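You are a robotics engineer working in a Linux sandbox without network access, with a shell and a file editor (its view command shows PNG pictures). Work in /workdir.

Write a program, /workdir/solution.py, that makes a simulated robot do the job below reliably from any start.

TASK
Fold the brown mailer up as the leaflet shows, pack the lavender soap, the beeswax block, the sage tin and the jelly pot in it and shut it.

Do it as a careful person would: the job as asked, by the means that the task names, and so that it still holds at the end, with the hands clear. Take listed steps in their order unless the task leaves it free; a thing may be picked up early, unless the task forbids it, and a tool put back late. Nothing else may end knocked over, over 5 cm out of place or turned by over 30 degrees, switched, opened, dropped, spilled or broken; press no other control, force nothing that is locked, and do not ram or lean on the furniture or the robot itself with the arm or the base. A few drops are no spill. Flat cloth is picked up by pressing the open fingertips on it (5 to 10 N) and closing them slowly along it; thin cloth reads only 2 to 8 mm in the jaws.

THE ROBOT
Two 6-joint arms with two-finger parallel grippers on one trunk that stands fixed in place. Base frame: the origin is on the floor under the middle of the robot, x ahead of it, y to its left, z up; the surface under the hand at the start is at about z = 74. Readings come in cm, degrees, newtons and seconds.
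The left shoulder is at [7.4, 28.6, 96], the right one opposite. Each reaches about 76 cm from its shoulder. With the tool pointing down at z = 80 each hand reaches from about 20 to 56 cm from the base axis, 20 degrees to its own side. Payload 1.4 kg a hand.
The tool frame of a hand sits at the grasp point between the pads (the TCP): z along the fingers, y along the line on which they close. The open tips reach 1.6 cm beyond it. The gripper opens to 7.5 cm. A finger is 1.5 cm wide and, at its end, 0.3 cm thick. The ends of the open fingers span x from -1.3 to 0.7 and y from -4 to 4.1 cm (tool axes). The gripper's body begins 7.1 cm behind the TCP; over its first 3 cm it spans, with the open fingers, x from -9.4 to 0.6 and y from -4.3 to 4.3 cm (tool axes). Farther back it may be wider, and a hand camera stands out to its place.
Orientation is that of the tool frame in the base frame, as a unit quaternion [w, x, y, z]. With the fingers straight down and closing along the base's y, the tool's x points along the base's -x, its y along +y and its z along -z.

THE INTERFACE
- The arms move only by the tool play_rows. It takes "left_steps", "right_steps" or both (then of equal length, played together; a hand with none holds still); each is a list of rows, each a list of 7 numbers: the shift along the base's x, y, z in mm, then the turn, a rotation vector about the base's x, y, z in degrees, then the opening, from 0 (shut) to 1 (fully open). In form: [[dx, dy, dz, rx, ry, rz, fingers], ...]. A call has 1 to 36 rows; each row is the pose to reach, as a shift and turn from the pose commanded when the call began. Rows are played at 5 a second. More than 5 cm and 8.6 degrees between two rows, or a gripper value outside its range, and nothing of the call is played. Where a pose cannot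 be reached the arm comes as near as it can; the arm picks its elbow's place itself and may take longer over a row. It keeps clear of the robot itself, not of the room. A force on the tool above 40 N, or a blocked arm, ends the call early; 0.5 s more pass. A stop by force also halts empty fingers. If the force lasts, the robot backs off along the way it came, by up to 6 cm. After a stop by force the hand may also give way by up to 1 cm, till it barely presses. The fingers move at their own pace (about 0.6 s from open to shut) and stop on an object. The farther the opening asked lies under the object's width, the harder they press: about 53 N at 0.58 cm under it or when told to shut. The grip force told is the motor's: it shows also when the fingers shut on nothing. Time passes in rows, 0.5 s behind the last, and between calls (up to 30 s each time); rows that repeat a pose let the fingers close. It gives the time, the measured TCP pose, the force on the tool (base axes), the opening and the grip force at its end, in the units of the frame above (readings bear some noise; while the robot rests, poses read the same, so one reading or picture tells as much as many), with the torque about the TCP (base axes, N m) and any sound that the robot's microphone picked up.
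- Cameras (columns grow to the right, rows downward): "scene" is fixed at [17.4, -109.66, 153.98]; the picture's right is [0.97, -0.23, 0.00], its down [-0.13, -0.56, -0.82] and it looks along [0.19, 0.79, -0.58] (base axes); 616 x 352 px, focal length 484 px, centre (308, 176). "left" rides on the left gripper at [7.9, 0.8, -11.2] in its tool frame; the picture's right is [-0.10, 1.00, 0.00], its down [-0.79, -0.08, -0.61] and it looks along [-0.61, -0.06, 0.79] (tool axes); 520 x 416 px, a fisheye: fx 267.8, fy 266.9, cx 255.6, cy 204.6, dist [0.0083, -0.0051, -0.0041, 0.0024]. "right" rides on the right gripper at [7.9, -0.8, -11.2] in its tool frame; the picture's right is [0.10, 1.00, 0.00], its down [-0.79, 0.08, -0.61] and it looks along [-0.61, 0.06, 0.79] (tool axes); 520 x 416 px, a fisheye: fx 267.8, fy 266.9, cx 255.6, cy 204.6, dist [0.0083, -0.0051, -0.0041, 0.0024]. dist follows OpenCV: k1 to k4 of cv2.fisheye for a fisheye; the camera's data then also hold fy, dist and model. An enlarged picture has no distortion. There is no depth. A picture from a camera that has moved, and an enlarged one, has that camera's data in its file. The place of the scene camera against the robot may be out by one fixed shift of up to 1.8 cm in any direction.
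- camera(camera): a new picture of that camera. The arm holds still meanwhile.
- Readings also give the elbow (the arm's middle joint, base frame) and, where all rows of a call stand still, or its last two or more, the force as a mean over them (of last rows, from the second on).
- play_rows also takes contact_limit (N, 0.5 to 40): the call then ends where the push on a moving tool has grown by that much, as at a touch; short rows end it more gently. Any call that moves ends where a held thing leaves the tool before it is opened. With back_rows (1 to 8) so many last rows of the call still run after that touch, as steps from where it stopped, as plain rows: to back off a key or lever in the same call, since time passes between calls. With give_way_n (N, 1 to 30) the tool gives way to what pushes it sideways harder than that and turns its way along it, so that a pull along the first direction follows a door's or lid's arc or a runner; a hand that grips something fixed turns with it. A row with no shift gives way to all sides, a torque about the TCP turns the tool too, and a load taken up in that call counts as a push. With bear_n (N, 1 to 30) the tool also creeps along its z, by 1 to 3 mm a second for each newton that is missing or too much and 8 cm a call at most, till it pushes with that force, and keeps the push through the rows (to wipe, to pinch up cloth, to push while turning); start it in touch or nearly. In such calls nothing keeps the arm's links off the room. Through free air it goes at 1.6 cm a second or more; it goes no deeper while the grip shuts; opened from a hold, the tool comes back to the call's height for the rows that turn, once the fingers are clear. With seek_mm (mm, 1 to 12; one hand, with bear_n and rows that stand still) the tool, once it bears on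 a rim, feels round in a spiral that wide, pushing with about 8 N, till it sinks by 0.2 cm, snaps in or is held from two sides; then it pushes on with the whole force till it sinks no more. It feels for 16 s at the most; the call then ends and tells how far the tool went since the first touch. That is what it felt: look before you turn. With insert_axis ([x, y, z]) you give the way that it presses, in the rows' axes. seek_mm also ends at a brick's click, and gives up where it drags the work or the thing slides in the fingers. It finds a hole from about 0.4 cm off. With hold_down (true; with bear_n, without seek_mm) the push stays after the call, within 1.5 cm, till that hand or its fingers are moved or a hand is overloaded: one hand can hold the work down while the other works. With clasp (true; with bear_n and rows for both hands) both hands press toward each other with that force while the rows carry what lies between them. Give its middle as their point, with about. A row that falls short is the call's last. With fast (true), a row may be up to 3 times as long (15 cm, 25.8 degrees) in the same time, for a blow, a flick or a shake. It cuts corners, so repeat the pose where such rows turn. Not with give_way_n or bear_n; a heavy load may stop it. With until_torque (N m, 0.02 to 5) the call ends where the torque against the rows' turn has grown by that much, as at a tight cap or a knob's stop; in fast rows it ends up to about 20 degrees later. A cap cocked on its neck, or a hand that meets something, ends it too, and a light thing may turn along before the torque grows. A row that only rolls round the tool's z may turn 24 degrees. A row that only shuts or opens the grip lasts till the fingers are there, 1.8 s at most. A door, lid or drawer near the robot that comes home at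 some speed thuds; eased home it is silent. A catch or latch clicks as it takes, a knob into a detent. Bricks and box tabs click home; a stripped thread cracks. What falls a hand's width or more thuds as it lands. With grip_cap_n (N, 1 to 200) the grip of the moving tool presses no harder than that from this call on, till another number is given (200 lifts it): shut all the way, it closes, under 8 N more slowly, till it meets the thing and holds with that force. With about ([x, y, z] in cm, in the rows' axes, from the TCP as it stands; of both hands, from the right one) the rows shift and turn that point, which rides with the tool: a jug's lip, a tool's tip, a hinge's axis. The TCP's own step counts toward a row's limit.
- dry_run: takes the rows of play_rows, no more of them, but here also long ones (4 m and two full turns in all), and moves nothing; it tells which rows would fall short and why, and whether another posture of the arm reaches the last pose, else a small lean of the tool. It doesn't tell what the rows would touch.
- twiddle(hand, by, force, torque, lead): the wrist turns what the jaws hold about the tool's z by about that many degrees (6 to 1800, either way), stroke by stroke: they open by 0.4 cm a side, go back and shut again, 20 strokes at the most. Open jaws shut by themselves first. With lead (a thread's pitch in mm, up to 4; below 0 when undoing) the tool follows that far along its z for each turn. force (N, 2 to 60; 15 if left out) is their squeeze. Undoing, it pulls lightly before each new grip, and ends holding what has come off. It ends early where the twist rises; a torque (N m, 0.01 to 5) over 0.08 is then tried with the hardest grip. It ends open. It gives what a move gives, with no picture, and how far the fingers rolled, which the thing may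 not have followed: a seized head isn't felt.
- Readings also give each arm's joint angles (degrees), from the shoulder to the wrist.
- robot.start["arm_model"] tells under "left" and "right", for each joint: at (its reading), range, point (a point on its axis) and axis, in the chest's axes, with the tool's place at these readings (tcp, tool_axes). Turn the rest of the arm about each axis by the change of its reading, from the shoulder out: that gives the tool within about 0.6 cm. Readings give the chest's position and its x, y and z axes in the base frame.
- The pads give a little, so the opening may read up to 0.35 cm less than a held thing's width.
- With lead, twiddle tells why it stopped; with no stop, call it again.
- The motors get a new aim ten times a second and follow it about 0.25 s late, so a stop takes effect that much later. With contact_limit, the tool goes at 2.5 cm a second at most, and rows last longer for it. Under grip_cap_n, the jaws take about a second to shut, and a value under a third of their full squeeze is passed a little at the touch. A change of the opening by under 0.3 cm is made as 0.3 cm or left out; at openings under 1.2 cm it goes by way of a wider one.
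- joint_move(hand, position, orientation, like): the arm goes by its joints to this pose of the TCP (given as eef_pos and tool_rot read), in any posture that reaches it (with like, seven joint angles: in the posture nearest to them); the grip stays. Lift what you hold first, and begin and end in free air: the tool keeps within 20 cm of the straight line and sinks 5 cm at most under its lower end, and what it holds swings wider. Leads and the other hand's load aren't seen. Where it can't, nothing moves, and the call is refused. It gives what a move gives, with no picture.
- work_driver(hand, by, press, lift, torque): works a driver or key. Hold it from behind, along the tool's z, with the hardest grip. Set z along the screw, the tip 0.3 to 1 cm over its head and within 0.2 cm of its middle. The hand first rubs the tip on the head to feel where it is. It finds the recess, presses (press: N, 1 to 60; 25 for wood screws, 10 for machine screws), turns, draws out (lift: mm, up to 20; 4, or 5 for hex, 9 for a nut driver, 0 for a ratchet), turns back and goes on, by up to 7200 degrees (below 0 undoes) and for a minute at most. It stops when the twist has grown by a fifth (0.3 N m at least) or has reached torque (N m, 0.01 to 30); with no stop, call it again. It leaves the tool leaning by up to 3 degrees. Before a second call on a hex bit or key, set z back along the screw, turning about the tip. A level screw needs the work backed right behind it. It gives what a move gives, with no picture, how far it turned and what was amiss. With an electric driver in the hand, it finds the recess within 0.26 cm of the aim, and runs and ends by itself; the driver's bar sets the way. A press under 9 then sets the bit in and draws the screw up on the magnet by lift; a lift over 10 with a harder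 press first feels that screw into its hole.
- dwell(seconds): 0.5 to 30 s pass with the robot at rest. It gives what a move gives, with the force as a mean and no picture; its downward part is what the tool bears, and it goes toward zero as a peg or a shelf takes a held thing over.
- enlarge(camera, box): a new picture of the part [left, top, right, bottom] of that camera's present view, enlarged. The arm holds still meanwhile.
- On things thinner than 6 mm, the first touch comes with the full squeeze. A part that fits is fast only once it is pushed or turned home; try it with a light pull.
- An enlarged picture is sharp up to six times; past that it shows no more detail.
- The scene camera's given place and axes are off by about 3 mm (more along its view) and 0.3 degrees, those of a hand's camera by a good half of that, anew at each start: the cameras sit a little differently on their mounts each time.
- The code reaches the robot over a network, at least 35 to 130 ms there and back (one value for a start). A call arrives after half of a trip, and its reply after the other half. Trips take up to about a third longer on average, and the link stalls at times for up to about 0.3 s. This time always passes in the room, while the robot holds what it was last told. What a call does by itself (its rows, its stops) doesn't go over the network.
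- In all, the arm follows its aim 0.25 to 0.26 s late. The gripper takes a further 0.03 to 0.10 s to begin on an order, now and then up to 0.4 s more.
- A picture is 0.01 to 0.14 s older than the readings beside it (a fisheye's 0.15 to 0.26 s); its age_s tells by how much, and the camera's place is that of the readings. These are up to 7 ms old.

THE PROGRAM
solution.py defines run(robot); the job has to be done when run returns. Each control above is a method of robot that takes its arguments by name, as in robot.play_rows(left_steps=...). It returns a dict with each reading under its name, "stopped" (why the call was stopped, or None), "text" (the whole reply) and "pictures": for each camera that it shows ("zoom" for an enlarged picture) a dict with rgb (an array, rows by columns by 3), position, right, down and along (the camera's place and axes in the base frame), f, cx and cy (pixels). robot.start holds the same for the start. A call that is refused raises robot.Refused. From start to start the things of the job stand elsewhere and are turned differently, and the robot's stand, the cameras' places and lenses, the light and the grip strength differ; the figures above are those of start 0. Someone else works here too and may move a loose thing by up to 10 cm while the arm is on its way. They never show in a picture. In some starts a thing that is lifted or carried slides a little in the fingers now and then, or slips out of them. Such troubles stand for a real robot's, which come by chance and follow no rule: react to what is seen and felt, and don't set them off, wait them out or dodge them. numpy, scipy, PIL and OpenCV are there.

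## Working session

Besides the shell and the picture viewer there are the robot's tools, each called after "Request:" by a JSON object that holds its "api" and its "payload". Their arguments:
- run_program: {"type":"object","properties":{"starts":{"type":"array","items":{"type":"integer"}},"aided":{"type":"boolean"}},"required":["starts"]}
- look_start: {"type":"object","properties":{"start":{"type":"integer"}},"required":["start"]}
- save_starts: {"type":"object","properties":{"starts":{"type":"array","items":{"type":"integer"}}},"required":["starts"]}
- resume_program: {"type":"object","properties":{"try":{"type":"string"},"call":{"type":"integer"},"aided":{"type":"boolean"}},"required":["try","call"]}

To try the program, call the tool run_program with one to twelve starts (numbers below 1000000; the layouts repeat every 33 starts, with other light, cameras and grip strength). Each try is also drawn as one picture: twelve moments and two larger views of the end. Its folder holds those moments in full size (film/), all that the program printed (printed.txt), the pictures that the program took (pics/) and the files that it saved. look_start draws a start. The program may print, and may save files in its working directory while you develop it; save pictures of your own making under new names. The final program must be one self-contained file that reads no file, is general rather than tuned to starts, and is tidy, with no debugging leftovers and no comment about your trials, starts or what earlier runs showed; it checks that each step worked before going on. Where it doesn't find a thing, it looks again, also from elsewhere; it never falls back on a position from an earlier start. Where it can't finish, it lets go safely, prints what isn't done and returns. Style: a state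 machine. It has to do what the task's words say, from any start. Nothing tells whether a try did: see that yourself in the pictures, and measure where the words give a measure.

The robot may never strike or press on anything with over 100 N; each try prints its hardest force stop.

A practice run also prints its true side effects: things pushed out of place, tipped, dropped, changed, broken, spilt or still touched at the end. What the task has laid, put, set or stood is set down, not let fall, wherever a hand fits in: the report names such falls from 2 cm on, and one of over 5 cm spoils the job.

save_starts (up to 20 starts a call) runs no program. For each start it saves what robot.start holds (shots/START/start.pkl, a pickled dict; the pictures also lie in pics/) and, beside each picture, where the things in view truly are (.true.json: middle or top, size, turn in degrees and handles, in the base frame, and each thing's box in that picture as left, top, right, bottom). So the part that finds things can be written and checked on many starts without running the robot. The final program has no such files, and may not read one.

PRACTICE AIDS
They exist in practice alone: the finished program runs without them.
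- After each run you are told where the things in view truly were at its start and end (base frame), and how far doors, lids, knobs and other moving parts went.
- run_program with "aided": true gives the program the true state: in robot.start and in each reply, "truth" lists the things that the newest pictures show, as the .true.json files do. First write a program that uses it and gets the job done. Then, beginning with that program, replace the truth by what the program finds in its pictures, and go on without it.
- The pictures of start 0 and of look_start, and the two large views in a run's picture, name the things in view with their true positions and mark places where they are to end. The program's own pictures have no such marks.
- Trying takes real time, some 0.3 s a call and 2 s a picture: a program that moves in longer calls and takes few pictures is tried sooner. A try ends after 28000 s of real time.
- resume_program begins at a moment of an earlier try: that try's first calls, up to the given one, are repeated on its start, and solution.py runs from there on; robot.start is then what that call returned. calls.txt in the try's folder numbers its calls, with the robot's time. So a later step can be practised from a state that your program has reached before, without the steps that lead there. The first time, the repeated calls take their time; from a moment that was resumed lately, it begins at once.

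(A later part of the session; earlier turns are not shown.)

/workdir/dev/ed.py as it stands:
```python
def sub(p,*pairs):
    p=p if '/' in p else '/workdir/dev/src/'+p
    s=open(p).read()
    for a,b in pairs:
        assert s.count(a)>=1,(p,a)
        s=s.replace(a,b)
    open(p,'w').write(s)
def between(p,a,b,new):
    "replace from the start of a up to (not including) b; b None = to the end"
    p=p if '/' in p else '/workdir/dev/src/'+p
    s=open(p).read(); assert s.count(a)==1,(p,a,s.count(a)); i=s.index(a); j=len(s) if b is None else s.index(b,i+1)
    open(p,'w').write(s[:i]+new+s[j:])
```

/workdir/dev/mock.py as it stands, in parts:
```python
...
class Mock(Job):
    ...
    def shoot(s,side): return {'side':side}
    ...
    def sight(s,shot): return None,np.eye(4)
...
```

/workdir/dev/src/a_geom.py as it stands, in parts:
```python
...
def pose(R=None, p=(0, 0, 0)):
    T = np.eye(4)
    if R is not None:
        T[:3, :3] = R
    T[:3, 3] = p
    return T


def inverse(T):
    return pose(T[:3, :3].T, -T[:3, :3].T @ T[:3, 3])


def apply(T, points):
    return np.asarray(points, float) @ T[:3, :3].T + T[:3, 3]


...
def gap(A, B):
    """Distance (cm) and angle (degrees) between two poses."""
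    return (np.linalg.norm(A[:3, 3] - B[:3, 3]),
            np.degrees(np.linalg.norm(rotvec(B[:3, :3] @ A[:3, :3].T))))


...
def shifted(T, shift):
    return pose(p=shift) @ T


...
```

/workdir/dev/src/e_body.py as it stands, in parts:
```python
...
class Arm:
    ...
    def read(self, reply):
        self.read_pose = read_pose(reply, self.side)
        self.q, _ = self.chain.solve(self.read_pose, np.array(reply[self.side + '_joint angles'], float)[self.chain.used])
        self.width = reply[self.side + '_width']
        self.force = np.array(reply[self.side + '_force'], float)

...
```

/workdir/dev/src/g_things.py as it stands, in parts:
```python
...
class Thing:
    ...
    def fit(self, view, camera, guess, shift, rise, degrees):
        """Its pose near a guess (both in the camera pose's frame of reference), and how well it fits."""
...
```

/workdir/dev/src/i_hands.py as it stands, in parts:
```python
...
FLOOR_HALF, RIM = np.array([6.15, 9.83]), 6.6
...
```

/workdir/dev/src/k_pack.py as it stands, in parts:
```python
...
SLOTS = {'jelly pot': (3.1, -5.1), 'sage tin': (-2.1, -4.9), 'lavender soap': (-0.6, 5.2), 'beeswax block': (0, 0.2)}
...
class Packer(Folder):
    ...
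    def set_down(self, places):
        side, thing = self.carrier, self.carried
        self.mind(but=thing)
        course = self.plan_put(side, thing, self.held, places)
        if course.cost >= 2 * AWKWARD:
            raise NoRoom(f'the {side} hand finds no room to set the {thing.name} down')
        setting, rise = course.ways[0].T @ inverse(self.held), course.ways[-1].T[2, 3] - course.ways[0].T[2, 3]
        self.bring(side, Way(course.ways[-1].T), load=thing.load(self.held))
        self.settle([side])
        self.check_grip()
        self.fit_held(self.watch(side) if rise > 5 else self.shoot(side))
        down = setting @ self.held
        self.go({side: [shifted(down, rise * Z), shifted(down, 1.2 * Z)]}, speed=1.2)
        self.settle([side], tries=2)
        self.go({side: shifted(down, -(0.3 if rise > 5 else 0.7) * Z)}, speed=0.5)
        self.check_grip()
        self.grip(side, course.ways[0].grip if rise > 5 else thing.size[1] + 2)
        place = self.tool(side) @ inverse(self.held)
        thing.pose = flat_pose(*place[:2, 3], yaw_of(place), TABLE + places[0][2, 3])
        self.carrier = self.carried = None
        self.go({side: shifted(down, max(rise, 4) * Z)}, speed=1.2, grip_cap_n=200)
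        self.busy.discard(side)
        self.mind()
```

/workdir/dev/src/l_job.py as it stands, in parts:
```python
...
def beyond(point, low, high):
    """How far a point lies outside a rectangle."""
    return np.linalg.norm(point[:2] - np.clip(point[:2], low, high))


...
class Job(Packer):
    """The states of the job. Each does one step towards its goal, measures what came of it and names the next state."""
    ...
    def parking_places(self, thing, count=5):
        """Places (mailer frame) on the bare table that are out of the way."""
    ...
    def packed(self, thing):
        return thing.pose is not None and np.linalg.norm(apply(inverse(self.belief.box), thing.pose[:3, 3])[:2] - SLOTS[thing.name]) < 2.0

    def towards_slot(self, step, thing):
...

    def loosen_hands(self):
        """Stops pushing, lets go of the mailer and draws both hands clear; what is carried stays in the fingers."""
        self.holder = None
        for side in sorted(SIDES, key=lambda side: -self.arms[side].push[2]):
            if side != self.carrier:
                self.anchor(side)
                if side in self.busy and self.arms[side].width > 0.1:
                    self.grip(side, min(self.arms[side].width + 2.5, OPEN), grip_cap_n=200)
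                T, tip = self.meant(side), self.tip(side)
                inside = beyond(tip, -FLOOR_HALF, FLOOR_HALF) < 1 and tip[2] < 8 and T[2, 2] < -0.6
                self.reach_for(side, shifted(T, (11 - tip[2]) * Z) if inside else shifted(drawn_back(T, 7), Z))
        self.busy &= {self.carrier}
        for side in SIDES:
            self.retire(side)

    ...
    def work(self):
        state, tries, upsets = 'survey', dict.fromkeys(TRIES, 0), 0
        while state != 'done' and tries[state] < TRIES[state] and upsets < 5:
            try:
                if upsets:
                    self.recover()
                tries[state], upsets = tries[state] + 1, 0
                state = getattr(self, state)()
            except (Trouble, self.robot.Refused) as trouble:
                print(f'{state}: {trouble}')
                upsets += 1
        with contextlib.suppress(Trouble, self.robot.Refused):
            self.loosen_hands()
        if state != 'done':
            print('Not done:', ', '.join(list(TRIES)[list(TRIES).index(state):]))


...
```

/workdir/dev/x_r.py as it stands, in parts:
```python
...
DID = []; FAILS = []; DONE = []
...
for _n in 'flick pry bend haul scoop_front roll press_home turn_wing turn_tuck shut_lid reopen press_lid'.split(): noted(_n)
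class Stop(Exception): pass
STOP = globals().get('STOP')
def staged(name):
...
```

```bash
cd /workdir/dev; python3 - <<'E'
from ed import *
sub('src/k_pack.py',("shifted(down, -(0.3 if rise > 5 else 0.7) * Z)","shifted(down, -0.35 * Z)"))
sub('src/l_job.py',("""        return thing.pose is not None and np.linalg.norm(apply(inverse(self.belief.box), thing.pose[:3, 3])[:2] - SLOTS[thing.name]) < 2.0
""","""        return thing.pose is not None and not beyond(apply(inverse(self.belief.box), thing.pose[:3, 3]), 1 - FLOOR_HALF, FLOOR_HALF - 1)
"""),
("""        with contextlib.suppress(Trouble, self.robot.Refused):
            self.loosen_hands()
""","""        for step in (self.put_back, self.loosen_hands):
            with contextlib.suppress(Trouble, self.robot.Refused):
                step()
"""),
("""    def loosen_hands(self):
""","""    def put_back(self):
        if self.carried:
            self.set_down(self.parking_places(self.carried))

    def loosen_hands(self):
"""))
sub('x_r.py',("class Stop(Exception): pass\n","""_set_down = Job.set_down
def dev_set_down(self, places):
    side, g = self.carrier, self.carried
    _set_down(self, places)
    found, score = g.fit(*self.sight(self.shoot(side)), g.pose, 0.8, 0.5, 15)
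    DID.append('seen%.2f/%.1f' % (score, gap(found, g.pose)[0]))
Job.set_down = dev_set_down
class Stop(Exception): pass
"""))
E
grep -n "def save_state" -A14 *.py | cut -c1-200 | head -40
```

```text
x_base.py:52:def save_state(b, tag):
x_base.py-53-    d = {k: dump_obj(v) for k, v in b.__dict__.items() if k not in ('robot', 'reply', 'overview', 'survey')}
x_base.py-54-    pickle.dump((d, b.robot.n, {k: v for k, v in b.robot.last.items() if k != 'pictures'}), open('state_%s.pkl' % tag, 'wb'))
x_base.py-55-    say('STATE', tag, 'at call', b.robot.n)
x_base.py-56-def resume(robot, cls=None):
x_base.py-57-    import base64, zlib
x_base.py-58-    def unlike(x):
x_base.py-59-        d, n, last = x[0]; s = robot.start
x_base.py-60-        if 'left_joint angles' in s: return sum(np.linalg.norm(d['arms'][h][2]['read_pose'][:3, 3] - s[h + '_eef_pos']) for h in SIDES)
x_base.py-61-        return sum(np.linalg.norm((d['arms'][h][2]['read_pose'] @ d['mounts'][h])[:3, 3] - p['position']) for h, p in s['pictures'].items() if h in SIDES)
x_base.py-62-    (d, n, last), opts = min(((pickle.loads(zlib.decompress(base64.b64decode(s))), o) for s, o in STATE), key=unlike)
x_base.py-63-    globals().update(opts)
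x_base.py-64-    b = object.__new__(cls or Body); b.__dict__.update({k: load_obj(v) for k, v in d.items()}); b.robot = Log(robot); b.robot.n = n; b.robot.last = last; b.reply = last; b.overview = [Non
x_base.py-65-    b.clicks = getattr(b, 'clicks', 0)
x_base.py-66-    for a in b.arms.values(): a.adrift = getattr(a, 'adrift', True)Traceback (most recent call last):
  File "<stdin>", line 19, in <module>
  File "/workdir/dev/ed.py", line 3, in sub
    s=open(p).read()
      ~~~~^^^
FileNotFoundError: [Errno 2] No such file or directory: '/workdir/dev/src/x_r.py'
```

```bash
cd /workdir/dev; head -4 ed.py; grep -c "put_back" src/l_job.py; grep -c "0.35 \* Z" src/k_pack.py; python3 - <<'E'
s=open('x_r.py').read()
s=s.replace("class Stop(Exception): pass\n","""_set_down = Job.set_down
def dev_set_down(self, places):
    side, g = self.carrier, self.carried
    _set_down(self, places)
    found, score = g.fit(*self.sight(self.shoot(side)), g.pose, 0.8, 0.5, 15)
    DID.append('seen%.2f/%.1f' % (score, gap(found, g.pose)[0]))
Job.set_down = dev_set_down
class Stop(Exception): pass
""")
open('x_r.py','w').write(s)
E
python3 build.py x_t.py x_r.py
```

```text
def sub(p,*pairs):
    p=p if '/' in p else '/workdir/dev/src/'+p
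    s=open(p).read()
    for a,b in pairs:
2
1
NO ATTRIBUTE scene
NO ATTRIBUTE berth
NO ATTRIBUTE flare
```

Request:
{"api": "run_program", "payload": {"starts": [1,3,5,10,11,12,13,17,21,23], "aided": true}}

```text
start 1: the program ran to its end; ended at 1144 s after 447 calls; force stops 0; side effects: gift box is still touched; picture: runs/090_start1/film.png
truly, at the start (base frame, cm): brown mailer middle [43.4, 6.8, 74.1], turned -96.0 degrees; lavender soap middle [63.7, -29.2, 75.2], turned -145.0 degrees; brown mailer inside top [43.8, 6.8, 74.3], turned -96.0 degrees; beeswax block middle [59.9, 27.2, 75.0], turned 84.0 degrees; sage tin middle [56.0, 44.8, 75.2], turned -67.0 degrees; jelly pot middle [35.3, -32.6, 75.9], turned 13.0 degrees; brown mailer left inner wall middle [45.5, 26.6, 74.1], turned to 0.0 degrees (shut 90.0, open 0.0); brown mailer left wall top middle [45.1, 23.2, 74.1], turned to 0.0 degrees (shut 90.0, open 0.0); brown mailer left front ear middle [35.6, 19.9, 74.1], turned to -0.0 degrees (shut 90.0, open 0.0); brown mailer left outer wall middle [44.8, 19.7, 74.1], turned to 0.0 degrees (shut 90.0, open 0.0); brown mailer right inner wall middle [41.3, -13.0, 74.1], turned to 0.0 degrees (shut 90.0, open 0.0)
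truly, at the end (base frame, cm): brown mailer middle [41.6, 1.3, 74.1], turned -94.0 degrees; lavender soap middle [63.7, -29.2, 75.2], turned -145.0 degrees; brown mailer inside top [42.0, 1.3, 74.3], turned -94.0 degrees; beeswax block middle [59.9, 27.2, 75.0], turned 84.0 degrees; sage tin middle [56.0, 44.8, 75.2], turned -67.0 degrees; jelly pot middle [35.3, -32.6, 75.9], turned 13.0 degrees; brown mailer left front ear middle [38.7, 11.0, 77.3], turned to 90.6 degrees (shut 90.0, open 0.0); brown mailer right inner wall middle [40.7, -10.4, 81.7], turned to 64.6 degrees (shut 90.0, open 0.0); brown mailer front wall middle [35.3, 1.8, 77.3], turned to 87.2 degrees (shut 90.0, open 0.0); brown mailer left outer wall middle [42.5, 14.2, 74.2], turned to 0.0 degrees (shut 90.0, open 0.0); brown mailer right wall top middle [40.5, -12.6, 79.3], turned to 23.3 degrees (shut 90.0, open 0.0); brown mailer left back ear middle [48.4, 10.4, 78.2], turned to 87.2 degrees (shut 90.0, open 0.0); brown mailer right back ear middle [47.0, -8.7, 78.2], turned to 88.3 degrees (shut 90.0, open 0.0); brown mailer left wall top middle [42.8, 17.7, 74.2], turned to 0.6 degrees (shut 90.0, open 0.0); brown mailer right outer wall middle [40.7, -10.5, 76.6], turned to 50.4 degrees (shut 90.0, open 0.0); brown mailer right lid wing middle [54.0, -10.7, 84.2], turned to 14.1 degrees (shut 90.0, open 0.0)
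truly, parts that move: brown mailer left inner wall turns from 90 (shut) to 0 (open) degrees: 0 at the start, 0 to 0.2 on the way, 0.1 at the end; brown mailer left wall top turns from 90 (shut) to 0 (open) degrees: 0 at the start, 0 to 0.7 on the way, 0.6 at the end; brown mailer left front ear turns from 90 (shut) to 0 (open) degrees: -0 at the start, -23.2 to 151.7 on the way, 90.6 at the end; brown mailer left outer wall turns from 90 (shut) to 0 (open) degrees: 0 at the start, 0 to 3.4 on the way, 0 at the end; brown mailer right inner wall turns from 90 (shut) to 0 (open) degrees: 0 at the start, 0 to 111.5 on the way, 64.6 at the end; brown mailer front wall turns from 90 (shut) to 0 (open) degrees: 0 at the start, 0 to 146.2 on the way, 87.2 at the end; brown mailer right front ear turns from 90 (shut) to 0 (open) degrees: -0 at the start, -23.2 to 148 on the way, 88.6 at the end; brown mailer right outer wall turns from 90 (shut) to 0 (open) degrees: 0 at the start, -0.1 to 90.9 on the way, 50.4 at the end

start 3: the program ran to its end; ended at 1738 s after 783 calls; force stops 0; side effects: none; picture: runs/090_start3/film.png
truly, at the start (base frame, cm): brown mailer middle [33.7, 5.3, 74.1], turned -118.0 degrees; lavender soap middle [52.6, -24.4, 75.2], turned 95.0 degrees; brown mailer inside top [34.1, 5.1, 74.3], turned -118.0 degrees; beeswax block middle [30.3, 33.9, 75.0], turned -141.0 degrees; sage tin middle [59.8, 21.9, 75.2], turned -174.0 degrees; jelly pot middle [35.0, -25.0, 75.9], turned -19.0 degrees; brown mailer left front ear middle [31.4, 20.4, 74.1], turned to -0.0 degrees (shut 90.0, open 0.0); brown mailer front wall middle [25.5, 9.7, 74.1], turned to 0.0 degrees (shut 90.0, open 0.0); brown mailer left outer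 wall middle [39.9, 16.8, 74.1], turned to 0.0 degrees (shut 90.0, open 0.0); brown mailer left wall top middle [41.5, 19.8, 74.1], turned to 0.0 degrees (shut 90.0, open 0.0); brown mailer left inner wall middle [43.1, 22.9, 74.1], turned to 0.0 degrees (shut 90.0, open 0.0); brown mailer left back ear middle [47.6, 11.8, 74.1], turned to 0.0 degrees (shut 90.0, open 0.0); brown mailer right front ear middle [19.9, -1.2, 74.1], turned to -0.0 degrees (shut 90.0, open 0.0); brown mailer back wall middle [41.9, 0.9, 74.1], turned to -0.0 degrees (shut 90.0, open 0.0); brown mailer right outer wall middle [27.6, -6.2, 74.1], turned to 0.0 degrees (shut 90.0, open 0.0); brown mailer right wall top middle [25.9, -9.2, 74.1], turned to 0.0 degrees (shut 90.0, open 0.0)
truly, at the end (base frame, cm): brown mailer middle [39.9, -0.4, 74.1], turned -97.0 degrees; lavender soap middle [39.3, 5.4, 75.5], turned 174.0 degrees; brown mailer inside top [40.3, -0.5, 74.3], turned -97.0 degrees; beeswax block middle [40.0, 0.3, 75.3], turned 174.0 degrees; sage tin middle [37.5, -4.4, 75.5], turned 179.0 degrees; brown mailer right wall top middle [38.9, -9.9, 80.5], turned to 89.0 degrees (shut 90.0, open 0.0); brown mailer left wall top middle [41.0, 9.0, 80.4], turned to 90.6 degrees (shut 90.0, open 0.0); brown mailer right outer wall middle [38.8, -10.2, 77.3], turned to 89.6 degrees (shut 90.0, open 0.0); brown mailer right inner wall middle [38.9, -9.5, 77.4], turned to 90.3 degrees (shut 90.0, open 0.0); brown mailer left outer wall middle [41.1, 9.4, 77.3], turned to 89.6 degrees (shut 90.0, open 0.0); brown mailer left inner wall middle [41.0, 8.7, 77.3], turned to 88.7 degrees (shut 90.0, open 0.0); brown mailer left lid wing middle [40.9, 8.0, 77.9], turned to 95.6 degrees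 (shut 90.0, open 0.0); brown mailer lid middle [40.0, -0.4, 80.3], turned to 91.0 degrees (shut 90.0, open 0.0); brown mailer front wall middle [33.8, 0.3, 77.3], turned to 89.1 degrees (shut 90.0, open 0.0); brown mailer tuck flap middle [34.1, 0.2, 77.3], turned to 88.6 degrees (shut 90.0, open 0.0)
truly, parts that move: brown mailer left front ear turns from 90 (shut) to 0 (open) degrees: -0 at the start, -28.1 to 151.6 on the way, 89.5 at the end; brown mailer front wall turns from 90 (shut) to 0 (open) degrees: 0 at the start, 0 to 148.4 on the way, 89.1 at the end; brown mailer left outer wall turns from 90 (shut) to 0 (open) degrees: 0 at the start, -0.1 to 90.4 on the way, 89.6 at the end; brown mailer left wall top turns from 90 (shut) to 0 (open) degrees: 0 at the start, 0 to 93.6 on the way, 90.6 at the end; brown mailer left inner wall turns from 90 (shut) to 0 (open) degrees: 0 at the start, 0 to 108.9 on the way, 88.7 at the end; brown mailer left back ear turns from 90 (shut) to 0 (open) degrees: 0 at the start, -15.1 to 145.9 on the way, 89.5 at the end; brown mailer right front ear turns from 90 (shut) to 0 (open) degrees: -0 at the start, -28.1 to 154.3 on the way, 89.5 at the end; brown mailer back wall turns from 90 (shut) to 0 (open) degrees: -0 at the start, -0 to 91.2 on the way, 90.7 at the end

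start 5: the program ran to its end; ended at 1786 s after 799 calls; force stops 0; side effects: none; picture: runs/090_start5/film.png
truly, at the start (base frame, cm): brown mailer middle [44.5, -0.9, 74.1], turned -118.0 degrees; lavender soap middle [62.5, -34.5, 75.2], turned 167.0 degrees; brown mailer inside top [44.9, -1.1, 74.3], turned -118.0 degrees; beeswax block middle [68.6, 11.3, 75.0], turned 4.0 degrees; sage tin middle [38.1, 23.1, 75.2], turned 159.0 degrees; jelly pot middle [38.3, -37.3, 75.9], turned -58.0 degrees; brown mailer front wall middle [36.3, 3.4, 74.1], turned to 0.0 degrees (shut 90.0, open 0.0); brown mailer right front ear middle [30.7, -7.5, 74.1], turned to -0.0 degrees (shut 90.0, open 0.0); brown mailer right inner wall middle [35.3, -18.6, 74.1], turned to 0.0 degrees (shut 90.0, open 0.0); brown mailer right wall top middle [36.9, -15.6, 74.1], turned to 0.0 degrees (shut 90.0, open 0.0); brown mailer right outer wall middle [38.5, -12.5, 74.1], turned to 0.0 degrees (shut 90.0, open 0.0); brown mailer left front ear middle [42.0, 14.2, 74.1], turned to -0.0 degrees (shut 90.0, open 0.0); brown mailer right back ear middle [47.0, -16.0, 74.1], turned to 0.0 degrees (shut 90.0, open 0.0); brown mailer left outer wall middle [50.5, 10.6, 74.1], turned to 0.0 degrees (shut 90.0, open 0.0); brown mailer left wall top middle [52.1, 13.7, 74.1], turned to 0.0 degrees (shut 90.0, open 0.0); brown mailer back wall middle [52.8, -5.2, 74.1], turned to -0.0 degrees (shut 90.0, open 0.0)
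truly, at the end (base frame, cm): lavender soap middle [40.8, 5.6, 75.5], turned 180.0 degrees; beeswax block middle [41.6, 0.6, 75.3], turned -2.0 degrees; brown mailer left wall top middle [41.6, 9.8, 80.5], turned to 86.4 degrees (shut 90.0, open 0.0); brown mailer right wall top middle [42.8, -9.2, 80.4], turned to 92.8 degrees (shut 90.0, open 0.0); brown mailer left outer wall middle [41.6, 10.1, 77.3], turned to 89.6 degrees (shut 90.0, open 0.0); brown mailer left inner wall middle [41.7, 9.4, 77.4], turned to 92.9 degrees (shut 90.0, open 0.0); brown mailer left lid wing middle [41.8, 8.7, 77.9], turned to 97.9 degrees (shut 90.0, open 0.0); brown mailer right outer wall middle [42.9, -9.5, 77.3], turned to 89.6 degrees (shut 90.0, open 0.0); brown mailer lid middle [42.3, 0.3, 80.2], turned to 91.4 degrees (shut 90.0, open 0.0); brown mailer front wall middle [36.1, -0.1, 77.3], turned to 89.4 degrees (shut 90.0, open 0.0); brown mailer tuck flap middle [36.4, -0.1, 77.2], turned to 88.1 degrees (shut 90.0, open 0.0)
truly, parts that move: brown mailer front wall turns from 90 (shut) to 0 (open) degrees: 0 at the start, 0 to 148.3 on the way, 89.4 at the end; brown mailer right front ear turns from 90 (shut) to 0 (open) degrees: -0 at the start, -27.8 to 152.4 on the way, 89.5 at the end; brown mailer right inner wall turns from 90 (shut) to 0 (open) degrees: 0 at the start, 0 to 105.1 on the way, 86.5 at the end; brown mailer right wall top turns from 90 (shut) to 0 (open) degrees: 0 at the start, 0 to 94 on the way, 92.8 at the end; brown mailer right outer wall turns from 90 (shut) to 0 (open) degrees: 0 at the start, -0.2 to 90.4 on the way, 89.6 at the end; brown mailer left front ear turns from 90 (shut) to 0 (open) degrees: -0 at the start, -27.8 to 150.7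 on the way, 89.5 at the end; brown mailer right back ear turns from 90 (shut) to 0 (open) degrees: 0 at the start, -16.1 to 156 on the way, 89.6 at the end; brown mailer left outer wall turns from 90 (shut) to 0 (open) degrees: 0 at the start, 0 to 90.4 on the way, 89.6 at the end

start 10: the program ran to its end; ended at 1731 s after 760 calls; force stops 0; side effects: none; picture: runs/090_start10/film.png
truly, at the start (base frame, cm): brown mailer middle [35.2, 4.5, 74.1], turned -119.0 degrees; lavender soap middle [59.9, -21.7, 75.2], turned 106.0 degrees; brown mailer inside top [35.6, 4.3, 74.3], turned -119.0 degrees; beeswax block middle [53.8, 28.5, 75.0], turned 67.0 degrees; sage tin middle [23.4, 25.3, 75.2], turned 151.0 degrees; jelly pot middle [25.3, -32.3, 75.9], turned -128.0 degrees; brown mailer left front ear middle [33.0, 19.6, 74.1], turned to -0.0 degrees (shut 90.0, open 0.0); brown mailer right outer wall middle [29.0, -7.0, 74.1], turned to 0.0 degrees (shut 90.0, open 0.0); brown mailer right wall top middle [27.3, -10.0, 74.1], turned to 0.0 degrees (shut 90.0, open 0.0); brown mailer left outer wall middle [41.4, 15.9, 74.1], turned to 0.0 degrees (shut 90.0, open 0.0); brown mailer right back ear middle [37.4, -10.7, 74.1], turned to 0.0 degrees (shut 90.0, open 0.0); brown mailer right inner wall middle [25.7, -13.0, 74.1], turned to 0.0 degrees (shut 90.0, open 0.0); brown mailer left wall top middle [43.1, 19.0, 74.1], turned to 0.0 degrees (shut 90.0, open 0.0); brown mailer left inner wall middle [44.7, 22.0, 74.1], turned to 0.0 degrees (shut 90.0, open 0.0); brown mailer front wall middle [27.1, 8.9, 74.1], turned to 0.0 degrees (shut 90.0, open 0.0); brown mailer right front ear middle [21.3, -1.9, 74.1], turned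 to -0.0 degrees (shut 90.0, open 0.0)
truly, at the end (base frame, cm): brown mailer left wall top middle [39.9, 9.8, 80.5], turned to 87.8 degrees (shut 90.0, open 0.0); brown mailer right wall top middle [40.0, -9.2, 80.4], turned to 93.0 degrees (shut 90.0, open 0.0); brown mailer left front ear middle [36.5, 9.8, 77.2], turned to 89.5 degrees (shut 90.0, open 0.0); brown mailer left outer wall middle [39.9, 10.2, 77.3], turned to 89.6 degrees (shut 90.0, open 0.0); brown mailer right outer wall middle [40.0, -9.5, 77.3], turned to 89.6 degrees (shut 90.0, open 0.0); brown mailer left inner wall middle [39.9, 9.5, 77.4], turned to 91.6 degrees (shut 90.0, open 0.0); brown mailer left lid wing middle [39.9, 8.9, 77.9], turned to 92.1 degrees (shut 90.0, open 0.0); brown mailer right inner wall middle [40.0, -8.8, 77.3], turned to 86.3 degrees (shut 90.0, open 0.0); brown mailer lid middle [40.0, 0.3, 80.2], turned to 91.0 degrees (shut 90.0, open 0.0); brown mailer front wall middle [33.7, 0.3, 77.3], turned to 89.2 degrees (shut 90.0, open 0.0); brown mailer tuck flap middle [34.0, 0.3, 77.2], turned to 88.6 degrees (shut 90.0, open 0.0)
truly, parts that move: brown mailer left front ear turns from 90 (shut) to 0 (open) degrees: -0 at the start, -23 to 149 on the way, 89.5 at the end; brown mailer right outer wall turns from 90 (shut) to 0 (open) degrees: 0 at the start, 0 to 90.4 on the way, 89.6 at the end; brown mailer right wall top turns from 90 (shut) to 0 (open) degrees: 0 at the start, 0 to 94.2 on the way, 93 at the end; brown mailer left outer wall turns from 90 (shut) to 0 (open) degrees: 0 at the start, -0.1 to 90.4 on the way, 89.6 at the end; brown mailer right back ear turns from 90 (shut) to 0 (open) degrees: 0 at the start, -25.1 to 151.4 on the way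, 89.6 at the end; brown mailer right inner wall turns from 90 (shut) to 0 (open) degrees: 0 at the start, 0 to 108.7 on the way, 86.3 at the end; brown mailer left wall top turns from 90 (shut) to 0 (open) degrees: 0 at the start, 0 to 87.8 on the way, 87.8 at the end; brown mailer left inner wall turns from 90 (shut) to 0 (open) degrees: 0 at the start, 0 to 107.4 on the way, 91.6 at the end
pack: the sage tin is not where it was

start 11: the program ran to its end; ended at 1781 s after 782 calls; force stops 0; side effects: none; picture: runs/090_start11/film.png
truly, at the start (base frame, cm): brown mailer middle [44.4, 5.7, 74.1], turned -55.0 degrees; lavender soap middle [58.8, -24.7, 75.2], turned 170.0 degrees; brown mailer inside top [44.7, 5.9, 74.3], turned -55.0 degrees; beeswax block middle [42.5, 31.4, 75.0], turned -110.0 degrees; sage tin middle [32.6, 31.6, 75.2], turned 131.0 degrees; jelly pot middle [50.2, -31.7, 75.9], turned -18.0 degrees; brown mailer left outer wall middle [36.9, 16.3, 74.1], turned to 0.0 degrees (shut 90.0, open 0.0); brown mailer left wall top middle [34.9, 19.2, 74.1], turned to 0.0 degrees (shut 90.0, open 0.0); brown mailer left inner wall middle [32.9, 22.0, 74.1], turned to 0.0 degrees (shut 90.0, open 0.0); brown mailer left front ear middle [29.8, 10.4, 74.1], turned to -0.0 degrees (shut 90.0, open 0.0); brown mailer left back ear middle [44.8, 21.0, 74.1], turned to 0.0 degrees (shut 90.0, open 0.0); brown mailer front wall middle [36.8, 0.4, 74.1], turned to 0.0 degrees (shut 90.0, open 0.0); brown mailer back wall middle [52.0, 11.0, 74.1], turned to -0.0 degrees (shut 90.0, open 0.0); brown mailer left lid wing middle [53.2, 25.4, 74.1], turned to 0.0 degrees (shut 90.0, open 0.0); brown mailer lid middle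 [59.4, 16.3, 74.1], turned to -0.0 degrees (shut 90.0, open 0.0); brown mailer right outer wall middle [51.8, -4.9, 74.1], turned to 0.0 degrees (shut 90.0, open 0.0)
truly, at the end (base frame, cm): brown mailer middle [39.7, -0.5, 74.1], turned -87.0 degrees; brown mailer right wall top middle [40.2, -10.0, 80.5], turned to 90.4 degrees (shut 90.0, open 0.0); brown mailer left wall top middle [39.2, 9.0, 80.5], turned to 90.3 degrees (shut 90.0, open 0.0); brown mailer right outer wall middle [40.2, -10.3, 77.3], turned to 89.6 degrees (shut 90.0, open 0.0); brown mailer right inner wall middle [40.2, -9.6, 77.3], turned to 89.0 degrees (shut 90.0, open 0.0); brown mailer left outer wall middle [39.2, 9.4, 77.3], turned to 89.6 degrees (shut 90.0, open 0.0); brown mailer left inner wall middle [39.2, 8.6, 77.3], turned to 89.0 degrees (shut 90.0, open 0.0); brown mailer left lid wing middle [39.3, 8.1, 77.9], turned to 93.4 degrees (shut 90.0, open 0.0); brown mailer lid middle [39.7, -0.5, 80.2], turned to 91.0 degrees (shut 90.0, open 0.0); brown mailer front wall middle [33.5, -0.8, 77.3], turned to 89.2 degrees (shut 90.0, open 0.0); brown mailer back wall middle [45.8, -0.2, 77.3], turned to 91.2 degrees (shut 90.0, open 0.0)
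truly, parts that move: brown mailer left outer wall turns from 90 (shut) to 0 (open) degrees: 0 at the start, -0.2 to 90.4 on the way, 89.6 at the end; brown mailer left wall top turns from 90 (shut) to 0 (open) degrees: 0 at the start, 0 to 90.6 on the way, 90.3 at the end; brown mailer left inner wall turns from 90 (shut) to 0 (open) degrees: 0 at the start, 0 to 103.9 on the way, 89 at the end; brown mailer left front ear turns from 90 (shut) to 0 (open) degrees: -0 at the start, -24.5 to 151.9 on the way, 89.5 at the end; brown mailer left back ear turns from 90 (shut) to 0 (open) degrees: 0 at the start, -16.1 to 151.5 on the way, 89.6 at the end; brown mailer front wall turns from 90 (shut) to 0 (open) degrees: 0 at the start, 0 to 146.6 on the way, 89.2 at the end; brown mailer back wall turns from 90 (shut) to 0 (open) degrees: -0 at the start, -0.1 to 91.2 on the way, 91.2 at the end; brown mailer left lid wing turns from 90 (shut) to 0 (open) degrees: 0 at the start, -4.2 to 162 on the way, 93.4 at the end

start 12: the program ran to its end; ended at 1920 s after 847 calls; force stops 0; side effects: none; picture: runs/090_start12/film.png
truly, at the start (base frame, cm): brown mailer middle [28.2, -0.6, 74.1], turned -64.0 degrees; lavender soap middle [50.8, -15.1, 75.2], turned 63.0 degrees; brown mailer inside top [28.6, -0.4, 74.3], turned -64.0 degrees; beeswax block middle [47.5, 32.8, 75.0], turned 177.0 degrees; sage tin middle [26.4, 39.2, 75.2], turned -132.0 degrees; jelly pot middle [20.7, -23.6, 75.9], turned -99.0 degrees; brown mailer left back ear middle [31.0, 14.5, 74.1], turned to 0.0 degrees (shut 90.0, open 0.0); brown mailer left lid wing middle [39.9, 17.5, 74.1], turned to 0.0 degrees (shut 90.0, open 0.0); brown mailer left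 wall top middle [20.9, 14.2, 74.1], turned to 0.0 degrees (shut 90.0, open 0.0); brown mailer left inner wall middle [19.3, 17.3, 74.1], turned to 0.0 degrees (shut 90.0, open 0.0); brown mailer left outer wall middle [22.4, 11.1, 74.1], turned to 0.0 degrees (shut 90.0, open 0.0); brown mailer right front ear middle [25.4, -15.6, 74.1], turned to -0.0 degrees (shut 90.0, open 0.0); brown mailer front wall middle [19.9, -4.7, 74.1], turned to 0.0 degrees (shut 90.0, open 0.0); brown mailer right outer wall middle [34.0, -12.2, 74.1], turned to 0.0 degrees (shut 90.0, open 0.0); brown mailer lid middle [44.7, 7.6, 74.1], turned to -0.0 degrees (shut 90.0, open 0.0); brown mailer back wall middle [36.5, 3.6, 74.1], turned to -0.0 degrees (shut 90.0, open 0.0)
truly, at the end (base frame, cm): brown mailer middle [43.5, -0.1, 74.1], turned -95.0 degrees; brown mailer right wall top middle [42.6, -9.5, 80.4], turned to 91.7 degrees (shut 90.0, open 0.0); brown mailer left wall top middle [44.3, 9.4, 80.4], turned to 92.6 degrees (shut 90.0, open 0.0); brown mailer right outer wall middle [42.5, -9.9, 77.3], turned to 89.6 degrees (shut 90.0, open 0.0); brown mailer right inner wall middle [42.6, -9.2, 77.3], turned to 87.6 degrees (shut 90.0, open 0.0); brown mailer left outer wall middle [44.4, 9.8, 77.3], turned to 89.6 degrees (shut 90.0, open 0.0); brown mailer left inner wall middle [44.3, 9.0, 77.3], turned to 86.7 degrees (shut 90.0, open 0.0); brown mailer left lid wing middle [44.3, 8.2, 77.9], turned to 99.0 degrees (shut 90.0, open 0.0); brown mailer front wall middle [37.3, 0.5, 77.3], turned to 89.3 degrees (shut 90.0, open 0.0); brown mailer lid middle [43.5, -0.1, 80.2], turned to 91.2 degrees (shut 90.0, open 0.0); brown mailer back wall middle [49.5, -0.6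, 77.3], turned to 91.0 degrees (shut 90.0, open 0.0)
truly, parts that move: brown mailer left back ear turns from 90 (shut) to 0 (open) degrees: 0 at the start, -14.1 to 157.3 on the way, 89.6 at the end; brown mailer left lid wing turns from 90 (shut) to 0 (open) degrees: 0 at the start, -4.7 to 165.4 on the way, 99 at the end; brown mailer left wall top turns from 90 (shut) to 0 (open) degrees: 0 at the start, 0 to 93.8 on the way, 92.6 at the end; brown mailer left inner wall turns from 90 (shut) to 0 (open) degrees: 0 at the start, 0 to 104.3 on the way, 86.7 at the end; brown mailer left outer wall turns from 90 (shut) to 0 (open) degrees: 0 at the start, 0 to 90.5 on the way, 89.6 at the end; brown mailer right front ear turns from 90 (shut) to 0 (open) degrees: -0 at the start, -23 to 161.9 on the way, 89.6 at the end; brown mailer front wall turns from 90 (shut) to 0 (open) degrees: 0 at the start, 0 to 146.1 on the way, 89.3 at the end; brown mailer right outer wall turns from 90 (shut) to 0 (open) degrees: 0 at the start, -0.1 to 90.4 on the way, 89.6 at the end

start 13: the program ran to its end; ended at 1423 s after 548 calls; force stops 0; side effects: gift box left side is still touched; picture: runs/090_start13/film.png
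truly, at the start (base frame, cm): brown mailer middle [35.6, -8.7, 74.1], turned -106.0 degrees; lavender soap middle [57.1, -30.9, 75.2], turned -87.0 degrees; brown mailer inside top [36.0, -8.8, 74.3], turned -106.0 degrees; beeswax block middle [40.1, 28.6, 75.0], turned 69.0 degrees; sage tin middle [30.0, 24.7, 75.2], turned 97.0 degrees; jelly pot middle [51.2, -38.6, 75.9], turned 95.0 degrees; brown mailer left front ear middle [30.3, 5.6, 74.1], turned to -0.0 degrees (shut 90.0, open 0.0); brown mailer left wall top middle [40.3, 7.1, 74.1], turned to 0.0 degrees (shut 90.0, open 0.0); brown mailer left outer wall middle [39.3, 3.8, 74.1], turned to 0.0 degrees (shut 90.0, open 0.0); brown mailer left inner wall middle [41.3, 10.4, 74.1], turned to 0.0 degrees (shut 90.0, open 0.0); brown mailer front wall middle [26.7, -6.1, 74.1], turned to 0.0 degrees (shut 90.0, open 0.0); brown mailer left back ear middle [47.9, 0.4, 74.1], turned to 0.0 degrees (shut 90.0, open 0.0); brown mailer back wall middle [44.6, -11.3, 74.1], turned to -0.0 degrees (shut 90.0, open 0.0); brown mailer right front ear middle [23.4, -17.8, 74.1], turned to -0.0 degrees (shut 90.0, open 0.0); brown mailer left lid wing middle [56.6, -3.4, 74.1], turned to 0.0 degrees (shut 90.0, open 0.0); brown mailer right inner wall middle [30.0, -27.8, 74.1], turned to 0.0 degrees (shut 90.0, open 0.0)
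truly, at the end (base frame, cm): brown mailer middle [40.7, -0.1, 74.1], turned -94.0 degrees; lavender soap middle [44.4, -44.6, 75.2], turned -21.0 degrees; brown mailer inside top [41.1, -0.1, 74.3], turned -94.0 degrees; sage tin middle [35.9, 38.3, 75.2], turned 112.0 degrees; jelly pot middle [43.6, -34.4, 75.9], turned 97.0 degrees; brown mailer left outer wall middle [41.5, 12.9, 74.1], turned to -0.0 degrees (shut 90.0, open 0.0); brown mailer left wall top middle [41.7, 16.4, 74.2], turned to 0.9 degrees (shut 90.0, open 0.0); brown mailer left inner wall middle [41.9, 19.8, 74.2], turned to -0.0 degrees (shut 90.0, open 0.0); brown mailer left front ear middle [37.7, 9.4, 77.3], turned to 94.4 degrees (shut 90.0, open 0.0); brown mailer left back ear middle [44.9, 9.3, 77.4], turned to 86.7 degrees (shut 90.0, open 0.0); brown mailer right lid wing middle [45.3, -11.4, 86.4], turned to 11.9 degrees (shut 90.0, open 0.0); brown mailer right inner wall middle [40.0, -11.7, 81.7], turned to 64.7 degrees (shut 90.0, open 0.0); brown mailer lid middle [46.5, -0.4, 86.4], turned to 13.2 degrees (shut 90.0, open 0.0); brown mailer right back ear middle [43.8, -9.8, 77.4], turned to 88.7 degrees (shut 90.0, open 0.0); brown mailer right wall top middle [39.8, -13.9, 79.4], turned to 23.4 degrees (shut 90.0, open 0.0); brown mailer tuck flap middle [45.2, -0.4, 95.0], turned to -0.0 degrees (shut 90.0, open 0.0)
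truly, parts that move: brown mailer left front ear turns from 90 (shut) to 0 (open) degrees: -0 at the start, -23.6 to 158 on the way, 94.4 at the end; brown mailer left wall top turns from 90 (shut) to 0 (open) degrees: 0 at the start, 0 to 1.4 on the way, 0.9 at the end; brown mailer left outer wall turns from 90 (shut) to 0 (open) degrees: 0 at the start, -0.1 to 1.2 on the way, -0 at the end; brown mailer left inner wall turns from 90 (shut) to 0 (open) degrees: 0 at the start, 0 to 0 on the way, -0 at the end; brown mailer front wall turns from 90 (shut) to 0 (open) degrees: 0 at the start, 0 to 146.3 on the way, 87.9 at the end; brown mailer left back ear turns from 90 (shut) to 0 (open) degrees: 0 at the start, -20.2 to 145.3 on the way, 86.7 at the end; brown mailer back wall turns from 90 (shut) to 0 (open) degrees: -0 at the start, -0 to 88.5 on the way, 88.5 at the end; brown mailer right front ear turns from 90 (shut) to 0 (open) degrees: -0 at the start, -23.6 to 151.7 on the way, 90.9 at the end
clear: the jelly pot is not where it was

start 17: the program ran to its end; ended at 1277 s after 522 calls; force stops 0; side effects: gift box left side is still touched; picture: runs/090_start17/film.png
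truly, at the start (base frame, cm): brown mailer middle [43.4, -4.5, 74.1], turned -92.0 degrees; lavender soap middle [63.2, -26.3, 75.2], turned 121.0 degrees; brown mailer inside top [43.8, -4.5, 74.3], turned -92.0 degrees; beeswax block middle [51.2, 26.7, 75.0], turned 124.0 degrees; sage tin middle [33.2, 26.6, 75.2], turned -26.0 degrees; jelly pot middle [35.7, -35.0, 75.9], turned 10.0 degrees; brown mailer right front ear middle [33.8, -16.4, 74.1], turned to -0.0 degrees (shut 90.0, open 0.0); brown mailer right outer wall middle [42.9, -17.5, 74.1], turned to 0.0 degrees (shut 90.0, open 0.0); brown mailer right wall top middle [42.8, -21.0, 74.1], turned to 0.0 degrees (shut 90.0, open 0.0); brown mailer right inner wall middle [42.7, -24.4, 74.1], turned to 0.0 degrees (shut 90.0, open 0.0); brown mailer left front ear middle [34.7, 8.0, 74.1], turned to -0.0 degrees (shut 90.0, open 0.0); brown mailer front wall middle [34.1, -4.2, 74.1], turned to 0.0 degrees (shut 90.0, open 0.0); brown mailer left wall top middle [44.0, 12.0, 74.1], turned to 0.0 degrees (shut 90.0, open 0.0); brown mailer left outer wall middle [43.9, 8.5, 74.1], turned to 0.0 degrees (shut 90.0, open 0.0); brown mailer right back ear middle [52.1, -17.1, 74.1], turned to 0.0 degrees (shut 90.0, open 0.0); brown mailer left inner wall middle [44.1, 15.4, 74.1], turned to 0.0 degrees (shut 90.0, open 0.0)
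truly, at the end (base frame, cm): brown mailer middle [42.0, -0.6, 74.1], turned -88.0 degrees; lavender soap middle [51.2, -38.8, 75.2], turned 166.0 degrees; brown mailer inside top [42.4, -0.5, 74.3], turned -88.0 degrees; beeswax block middle [49.7, 32.4, 75.0], turned -175.0 degrees; sage tin middle [41.1, 35.8, 75.2], turned -2.0 degrees; jelly pot middle [35.7, -35.0, 75.9], turned 10.0 degrees; brown mailer left outer wall middle [41.6, 12.4, 74.1], turned to -0.0 degrees (shut 90.0, open 0.0); brown mailer left wall top middle [41.5, 15.9, 74.2], turned to 1.0 degrees (shut 90.0, open 0.0); brown mailer left inner wall middle [41.4, 19.4, 74.2], turned to -0.0 degrees (shut 90.0, open 0.0); brown mailer left front ear middle [38.3, 8.8, 77.2], turned to 90.9 degrees (shut 90.0, open 0.0); brown mailer left back ear middle [45.4, 9.0, 77.4], turned to 91.0 degrees (shut 90.0, open 0.0); brown mailer right wall top middle [42.4, -14.3, 79.5], turned to 33.6 degrees (shut 90.0, open 0.0); brown mailer right inner wall middle [42.3, -11.4, 80.8], turned to 74.8 degrees (shut 90.0, open 0.0); brown mailer left lid wing middle [47.6, 10.7, 86.5], turned to 0.6 degrees (shut 90.0, open 0.0); brown mailer right outer wall middle [42.3, -12.3, 76.6], turned to 51.8 degrees (shut 90.0, open 0.0); brown mailer right front ear middle [38.8, -10.2, 77.2], turned to 89.4 degrees (shut 90.0, open 0.0)
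truly, parts that move: brown mailer right front ear turns from 90 (shut) to 0 (open) degrees: -0 at the start, -28.2 to 156.8 on the way, 89.4 at the end; brown mailer right outer wall turns from 90 (shut) to 0 (open) degrees: 0 at the start, 0 to 90.7 on the way, 51.8 at the end; brown mailer right wall top turns from 90 (shut) to 0 (open) degrees: 0 at the start, 0 to 61 on the way, 33.6 at the end; brown mailer right inner wall turns from 90 (shut) to 0 (open) degrees: 0 at the start, 0 to 125.7 on the way, 74.8 at the end; brown mailer left front ear turns from 90 (shut) to 0 (open) degrees: -0 at the start, -28.2 to 152.2 on the way, 90.9 at the end; brown mailer front wall turns from 90 (shut) to 0 (open) degrees: 0 at the start, 0 to 148.4 on the way, 89.2 at the end; brown mailer left wall top turns from 90 (shut) to 0 (open) degrees: 0 at the start, 0 to 1.1 on the way, 1 at the end; brown mailer left outer wall turns from 90 (shut) to 0 (open) degrees: 0 at the start, -0.1 to 5.6 on the way, -0 at the end

start 21: the program ran to its end; ended at 1965 s after 898 calls; force stops 0; side effects: none; picture: runs/090_start21/film.png
truly, at the start (base frame, cm): brown mailer middle [45.7, -14.9, 74.1], turned -117.0 degrees; lavender soap middle [50.7, -41.8, 75.2], turned 169.0 degrees; brown mailer inside top [46.1, -15.1, 74.3], turned -117.0 degrees; beeswax block middle [52.4, 15.4, 75.0], turned 147.0 degrees; sage tin middle [56.3, 24.7, 75.2], turned 17.0 degrees; jelly pot middle [40.0, -42.9, 75.9], turned -82.0 degrees; brown mailer right inner wall middle [36.6, -32.6, 74.1], turned to 0.0 degrees (shut 90.0, open 0.0); brown mailer right wall top middle [38.1, -29.5, 74.1], turned to 0.0 degrees (shut 90.0, open 0.0); brown mailer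 right outer wall middle [39.7, -26.4, 74.1], turned to 0.0 degrees (shut 90.0, open 0.0); brown mailer right front ear middle [31.9, -21.6, 74.1], turned to -0.0 degrees (shut 90.0, open 0.0); brown mailer right back ear middle [48.2, -30.0, 74.1], turned to 0.0 degrees (shut 90.0, open 0.0)
truly, at the end (base frame, cm): lavender soap middle [40.0, 5.5, 75.5], turned 177.0 degrees; sage tin middle [38.5, -5.1, 75.5], turned 13.0 degrees; brown mailer left wall top middle [41.3, 9.5, 80.4], turned to 91.1 degrees (shut 90.0, open 0.0); brown mailer right wall top middle [41.1, -9.5, 80.4], turned to 92.2 degrees (shut 90.0, open 0.0); brown mailer left outer wall middle [41.3, 9.9, 77.3], turned to 89.6 degrees (shut 90.0, open 0.0); brown mailer left inner wall middle [41.3, 9.2, 77.3], turned to 88.3 degrees (shut 90.0, open 0.0); brown mailer left lid wing middle [41.3, 8.4, 77.9], turned to 98.0 degrees (shut 90.0, open 0.0); brown mailer right outer wall middle [41.1, -9.8, 77.3], turned to 89.6 degrees (shut 90.0, open 0.0); brown mailer lid middle [41.2, 0.0, 80.2], turned to 91.0 degrees (shut 90.0, open 0.0); brown mailer front wall middle [35.0, 0.1, 77.3], turned to 89.2 degrees (shut 90.0, open 0.0); brown mailer tuck flap middle [35.3, 0.1, 77.2], turned to 88.6 degrees (shut 90.0, open 0.0)
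truly, parts that move: brown mailer right inner wall turns from 90 (shut) to 0 (open) degrees: 0 at the start, 0 to 106.4 on the way, 87.1 at the end; brown mailer right wall top turns from 90 (shut) to 0 (open) degrees: 0 at the start, 0 to 94.5 on the way, 92.2 at the end; brown mailer right outer wall turns from 90 (shut) to 0 (open) degrees: 0 at the start, -0.2 to 90.4 on the way, 89.6 at the end; brown mailer right front ear turns from 90 (shut) to 0 (open) degrees: -0 at the start, -27.8 to 160 on the way, 89.5 at the end; brown mailer right back ear turns from 90 (shut) to 0 (open) degrees: 0 at the start, -16.4 to 154.1 on the way, 89.6 at the end; brown mailer left front ear turns from 90 (shut) to 0 (open) degrees: -0 at the start, -27.8 to 153 on the way, 89.5 at the end; brown mailer front wall turns from 90 (shut) to 0 (open) degrees: 0 at the start, 0 to 148.2 on the way, 89.2 at the end; brown mailer left outer wall turns from 90 (shut) to 0 (open) degrees: 0 at the start, 0 to 90.4 on the way, 89.6 at the end
shut: the tuck flap does not fold under

start 23: the program ran to its end; ended at 2089 s after 970 calls; force stops 0; side effects: none; picture: runs/090_start23/film.png
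truly, at the start (base frame, cm): brown mailer middle [35.3, -15.4, 74.1], turned -112.0 degrees; lavender soap middle [25.7, -41.4, 75.2], turned 22.0 degrees; brown mailer inside top [35.7, -15.5, 74.3], turned -112.0 degrees; beeswax block middle [39.9, 25.6, 75.0], turned -90.0 degrees; sage tin middle [29.8, 12.2, 75.2], turned -129.0 degrees; jelly pot middle [44.0, -43.4, 75.9], turned -57.0 degrees; brown mailer left front ear middle [31.5, -0.6, 74.1], turned to -0.0 degrees (shut 90.0, open 0.0); brown mailer right wall top middle [29.0, -30.6, 74.1], turned to 0.0 degrees (shut 90.0, open 0.0); brown mailer right outer wall middle [30.3, -27.4, 74.1], turned to 0.0 degrees (shut 90.0, open 0.0); brown mailer right inner wall middle [27.7, -33.8, 74.1], turned to 0.0 degrees (shut 90.0, open 0.0); brown mailer right front ear middle [22.1, -23.2, 74.1], turned to -0.0 degrees (shut 90.0, open 0.0); brown mailer front wall middle [26.7, -11.8, 74.1], turned to 0.0 degrees (shut 90.0, open 0.0); brown mailer right back ear middle [39.1, -30.2, 74.1], turned to 0.0 degrees (shut 90.0, open 0.0); brown mailer left outer wall middle [40.2, -3.4, 74.1], turned to 0.0 degrees (shut 90.0, open 0.0); brown mailer left wall top middle [41.6, -0.1, 74.1], turned to 0.0 degrees (shut 90.0, open 0.0); brown mailer left inner wall middle [42.9, 3.0, 74.1], turned to 0.0 degrees (shut 90.0, open 0.0)
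truly, at the end (base frame, cm): brown mailer middle [40.6, -0.6, 74.1], turned -92.0 degrees; lavender soap middle [39.8, 4.6, 75.5], turned -6.0 degrees; brown mailer inside top [41.0, -0.6, 74.3], turned -92.0 degrees; beeswax block middle [40.2, -0.5, 75.3], turned -1.0 degrees; sage tin middle [38.3, -5.7, 75.5], turned -29.0 degrees; brown mailer right wall top middle [40.3, -10.1, 80.4], turned to 93.5 degrees (shut 90.0, open 0.0); brown mailer left wall top middle [40.9, 8.9, 80.4], turned to 93.4 degrees (shut 90.0, open 0.0); brown mailer right outer wall middle [40.3, -10.4, 77.3], turned to 89.6 degrees (shut 90.0, open 0.0); brown mailer right inner wall middle [40.3, -9.7, 77.3], turned to 85.9 degrees (shut 90.0, open 0.0); brown mailer left outer wall middle [40.9, 9.3, 77.3], turned to 89.6 degrees (shut 90.0, open 0.0); brown mailer left inner wall middle [40.8, 8.5, 77.3], turned to 85.9 degrees (shut 90.0, open 0.0); brown mailer left lid wing middle [40.9, 8.0, 77.9], turned to 93.5 degrees (shut 90.0, open 0.0); brown mailer lid middle [40.7, -0.6, 80.2], turned to 91.5 degrees (shut 90.0, open 0.0); brown mailer front wall middle [34.4, -0.4, 77.3], turned to 89.3 degrees (shut 90.0, open 0.0); brown mailer tuck flap middle [34.7, -0.4, 77.2], turned to 88.1 degrees (shut 90.0, open 0.0)
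truly, parts that move: brown mailer left front ear turns from 90 (shut) to 0 (open) degrees: -0 at the start, -27.8 to 146.9 on the way, 89.5 at the end; brown mailer right wall top turns from 90 (shut) to 0 (open) degrees: 0 at the start, 0 to 94.8 on the way, 93.5 at the end; brown mailer right outer wall turns from 90 (shut) to 0 (open) degrees: 0 at the start, -0.1 to 90.4 on the way, 89.6 at the end; brown mailer right inner wall turns from 90 (shut) to 0 (open) degrees: 0 at the start, 0 to 102.8 on the way, 85.9 at the end; brown mailer right front ear turns from 90 (shut) to 0 (open) degrees: -0 at the start, -27.8 to 162.9 on the way, 89.6 at the end; brown mailer front wall turns from 90 (shut) to 0 (open) degrees: 0 at the start, 0 to 148.3 on the way, 89.3 at the end; brown mailer right back ear turns from 90 (shut) to 0 (open) degrees: 0 at the start, -16.6 to 155.6 on the way, 89.6 at the end; brown mailer left outer wall turns from 90 (shut) to 0 (open) degrees: 0 at the start, 0 to 90.4 on the way, 89.6 at the end
clear: the left hand did not get to [44.6 33.  78.5]
clear: the beeswax block is not in the fingers
pack: the jelly pot is not where it was
```

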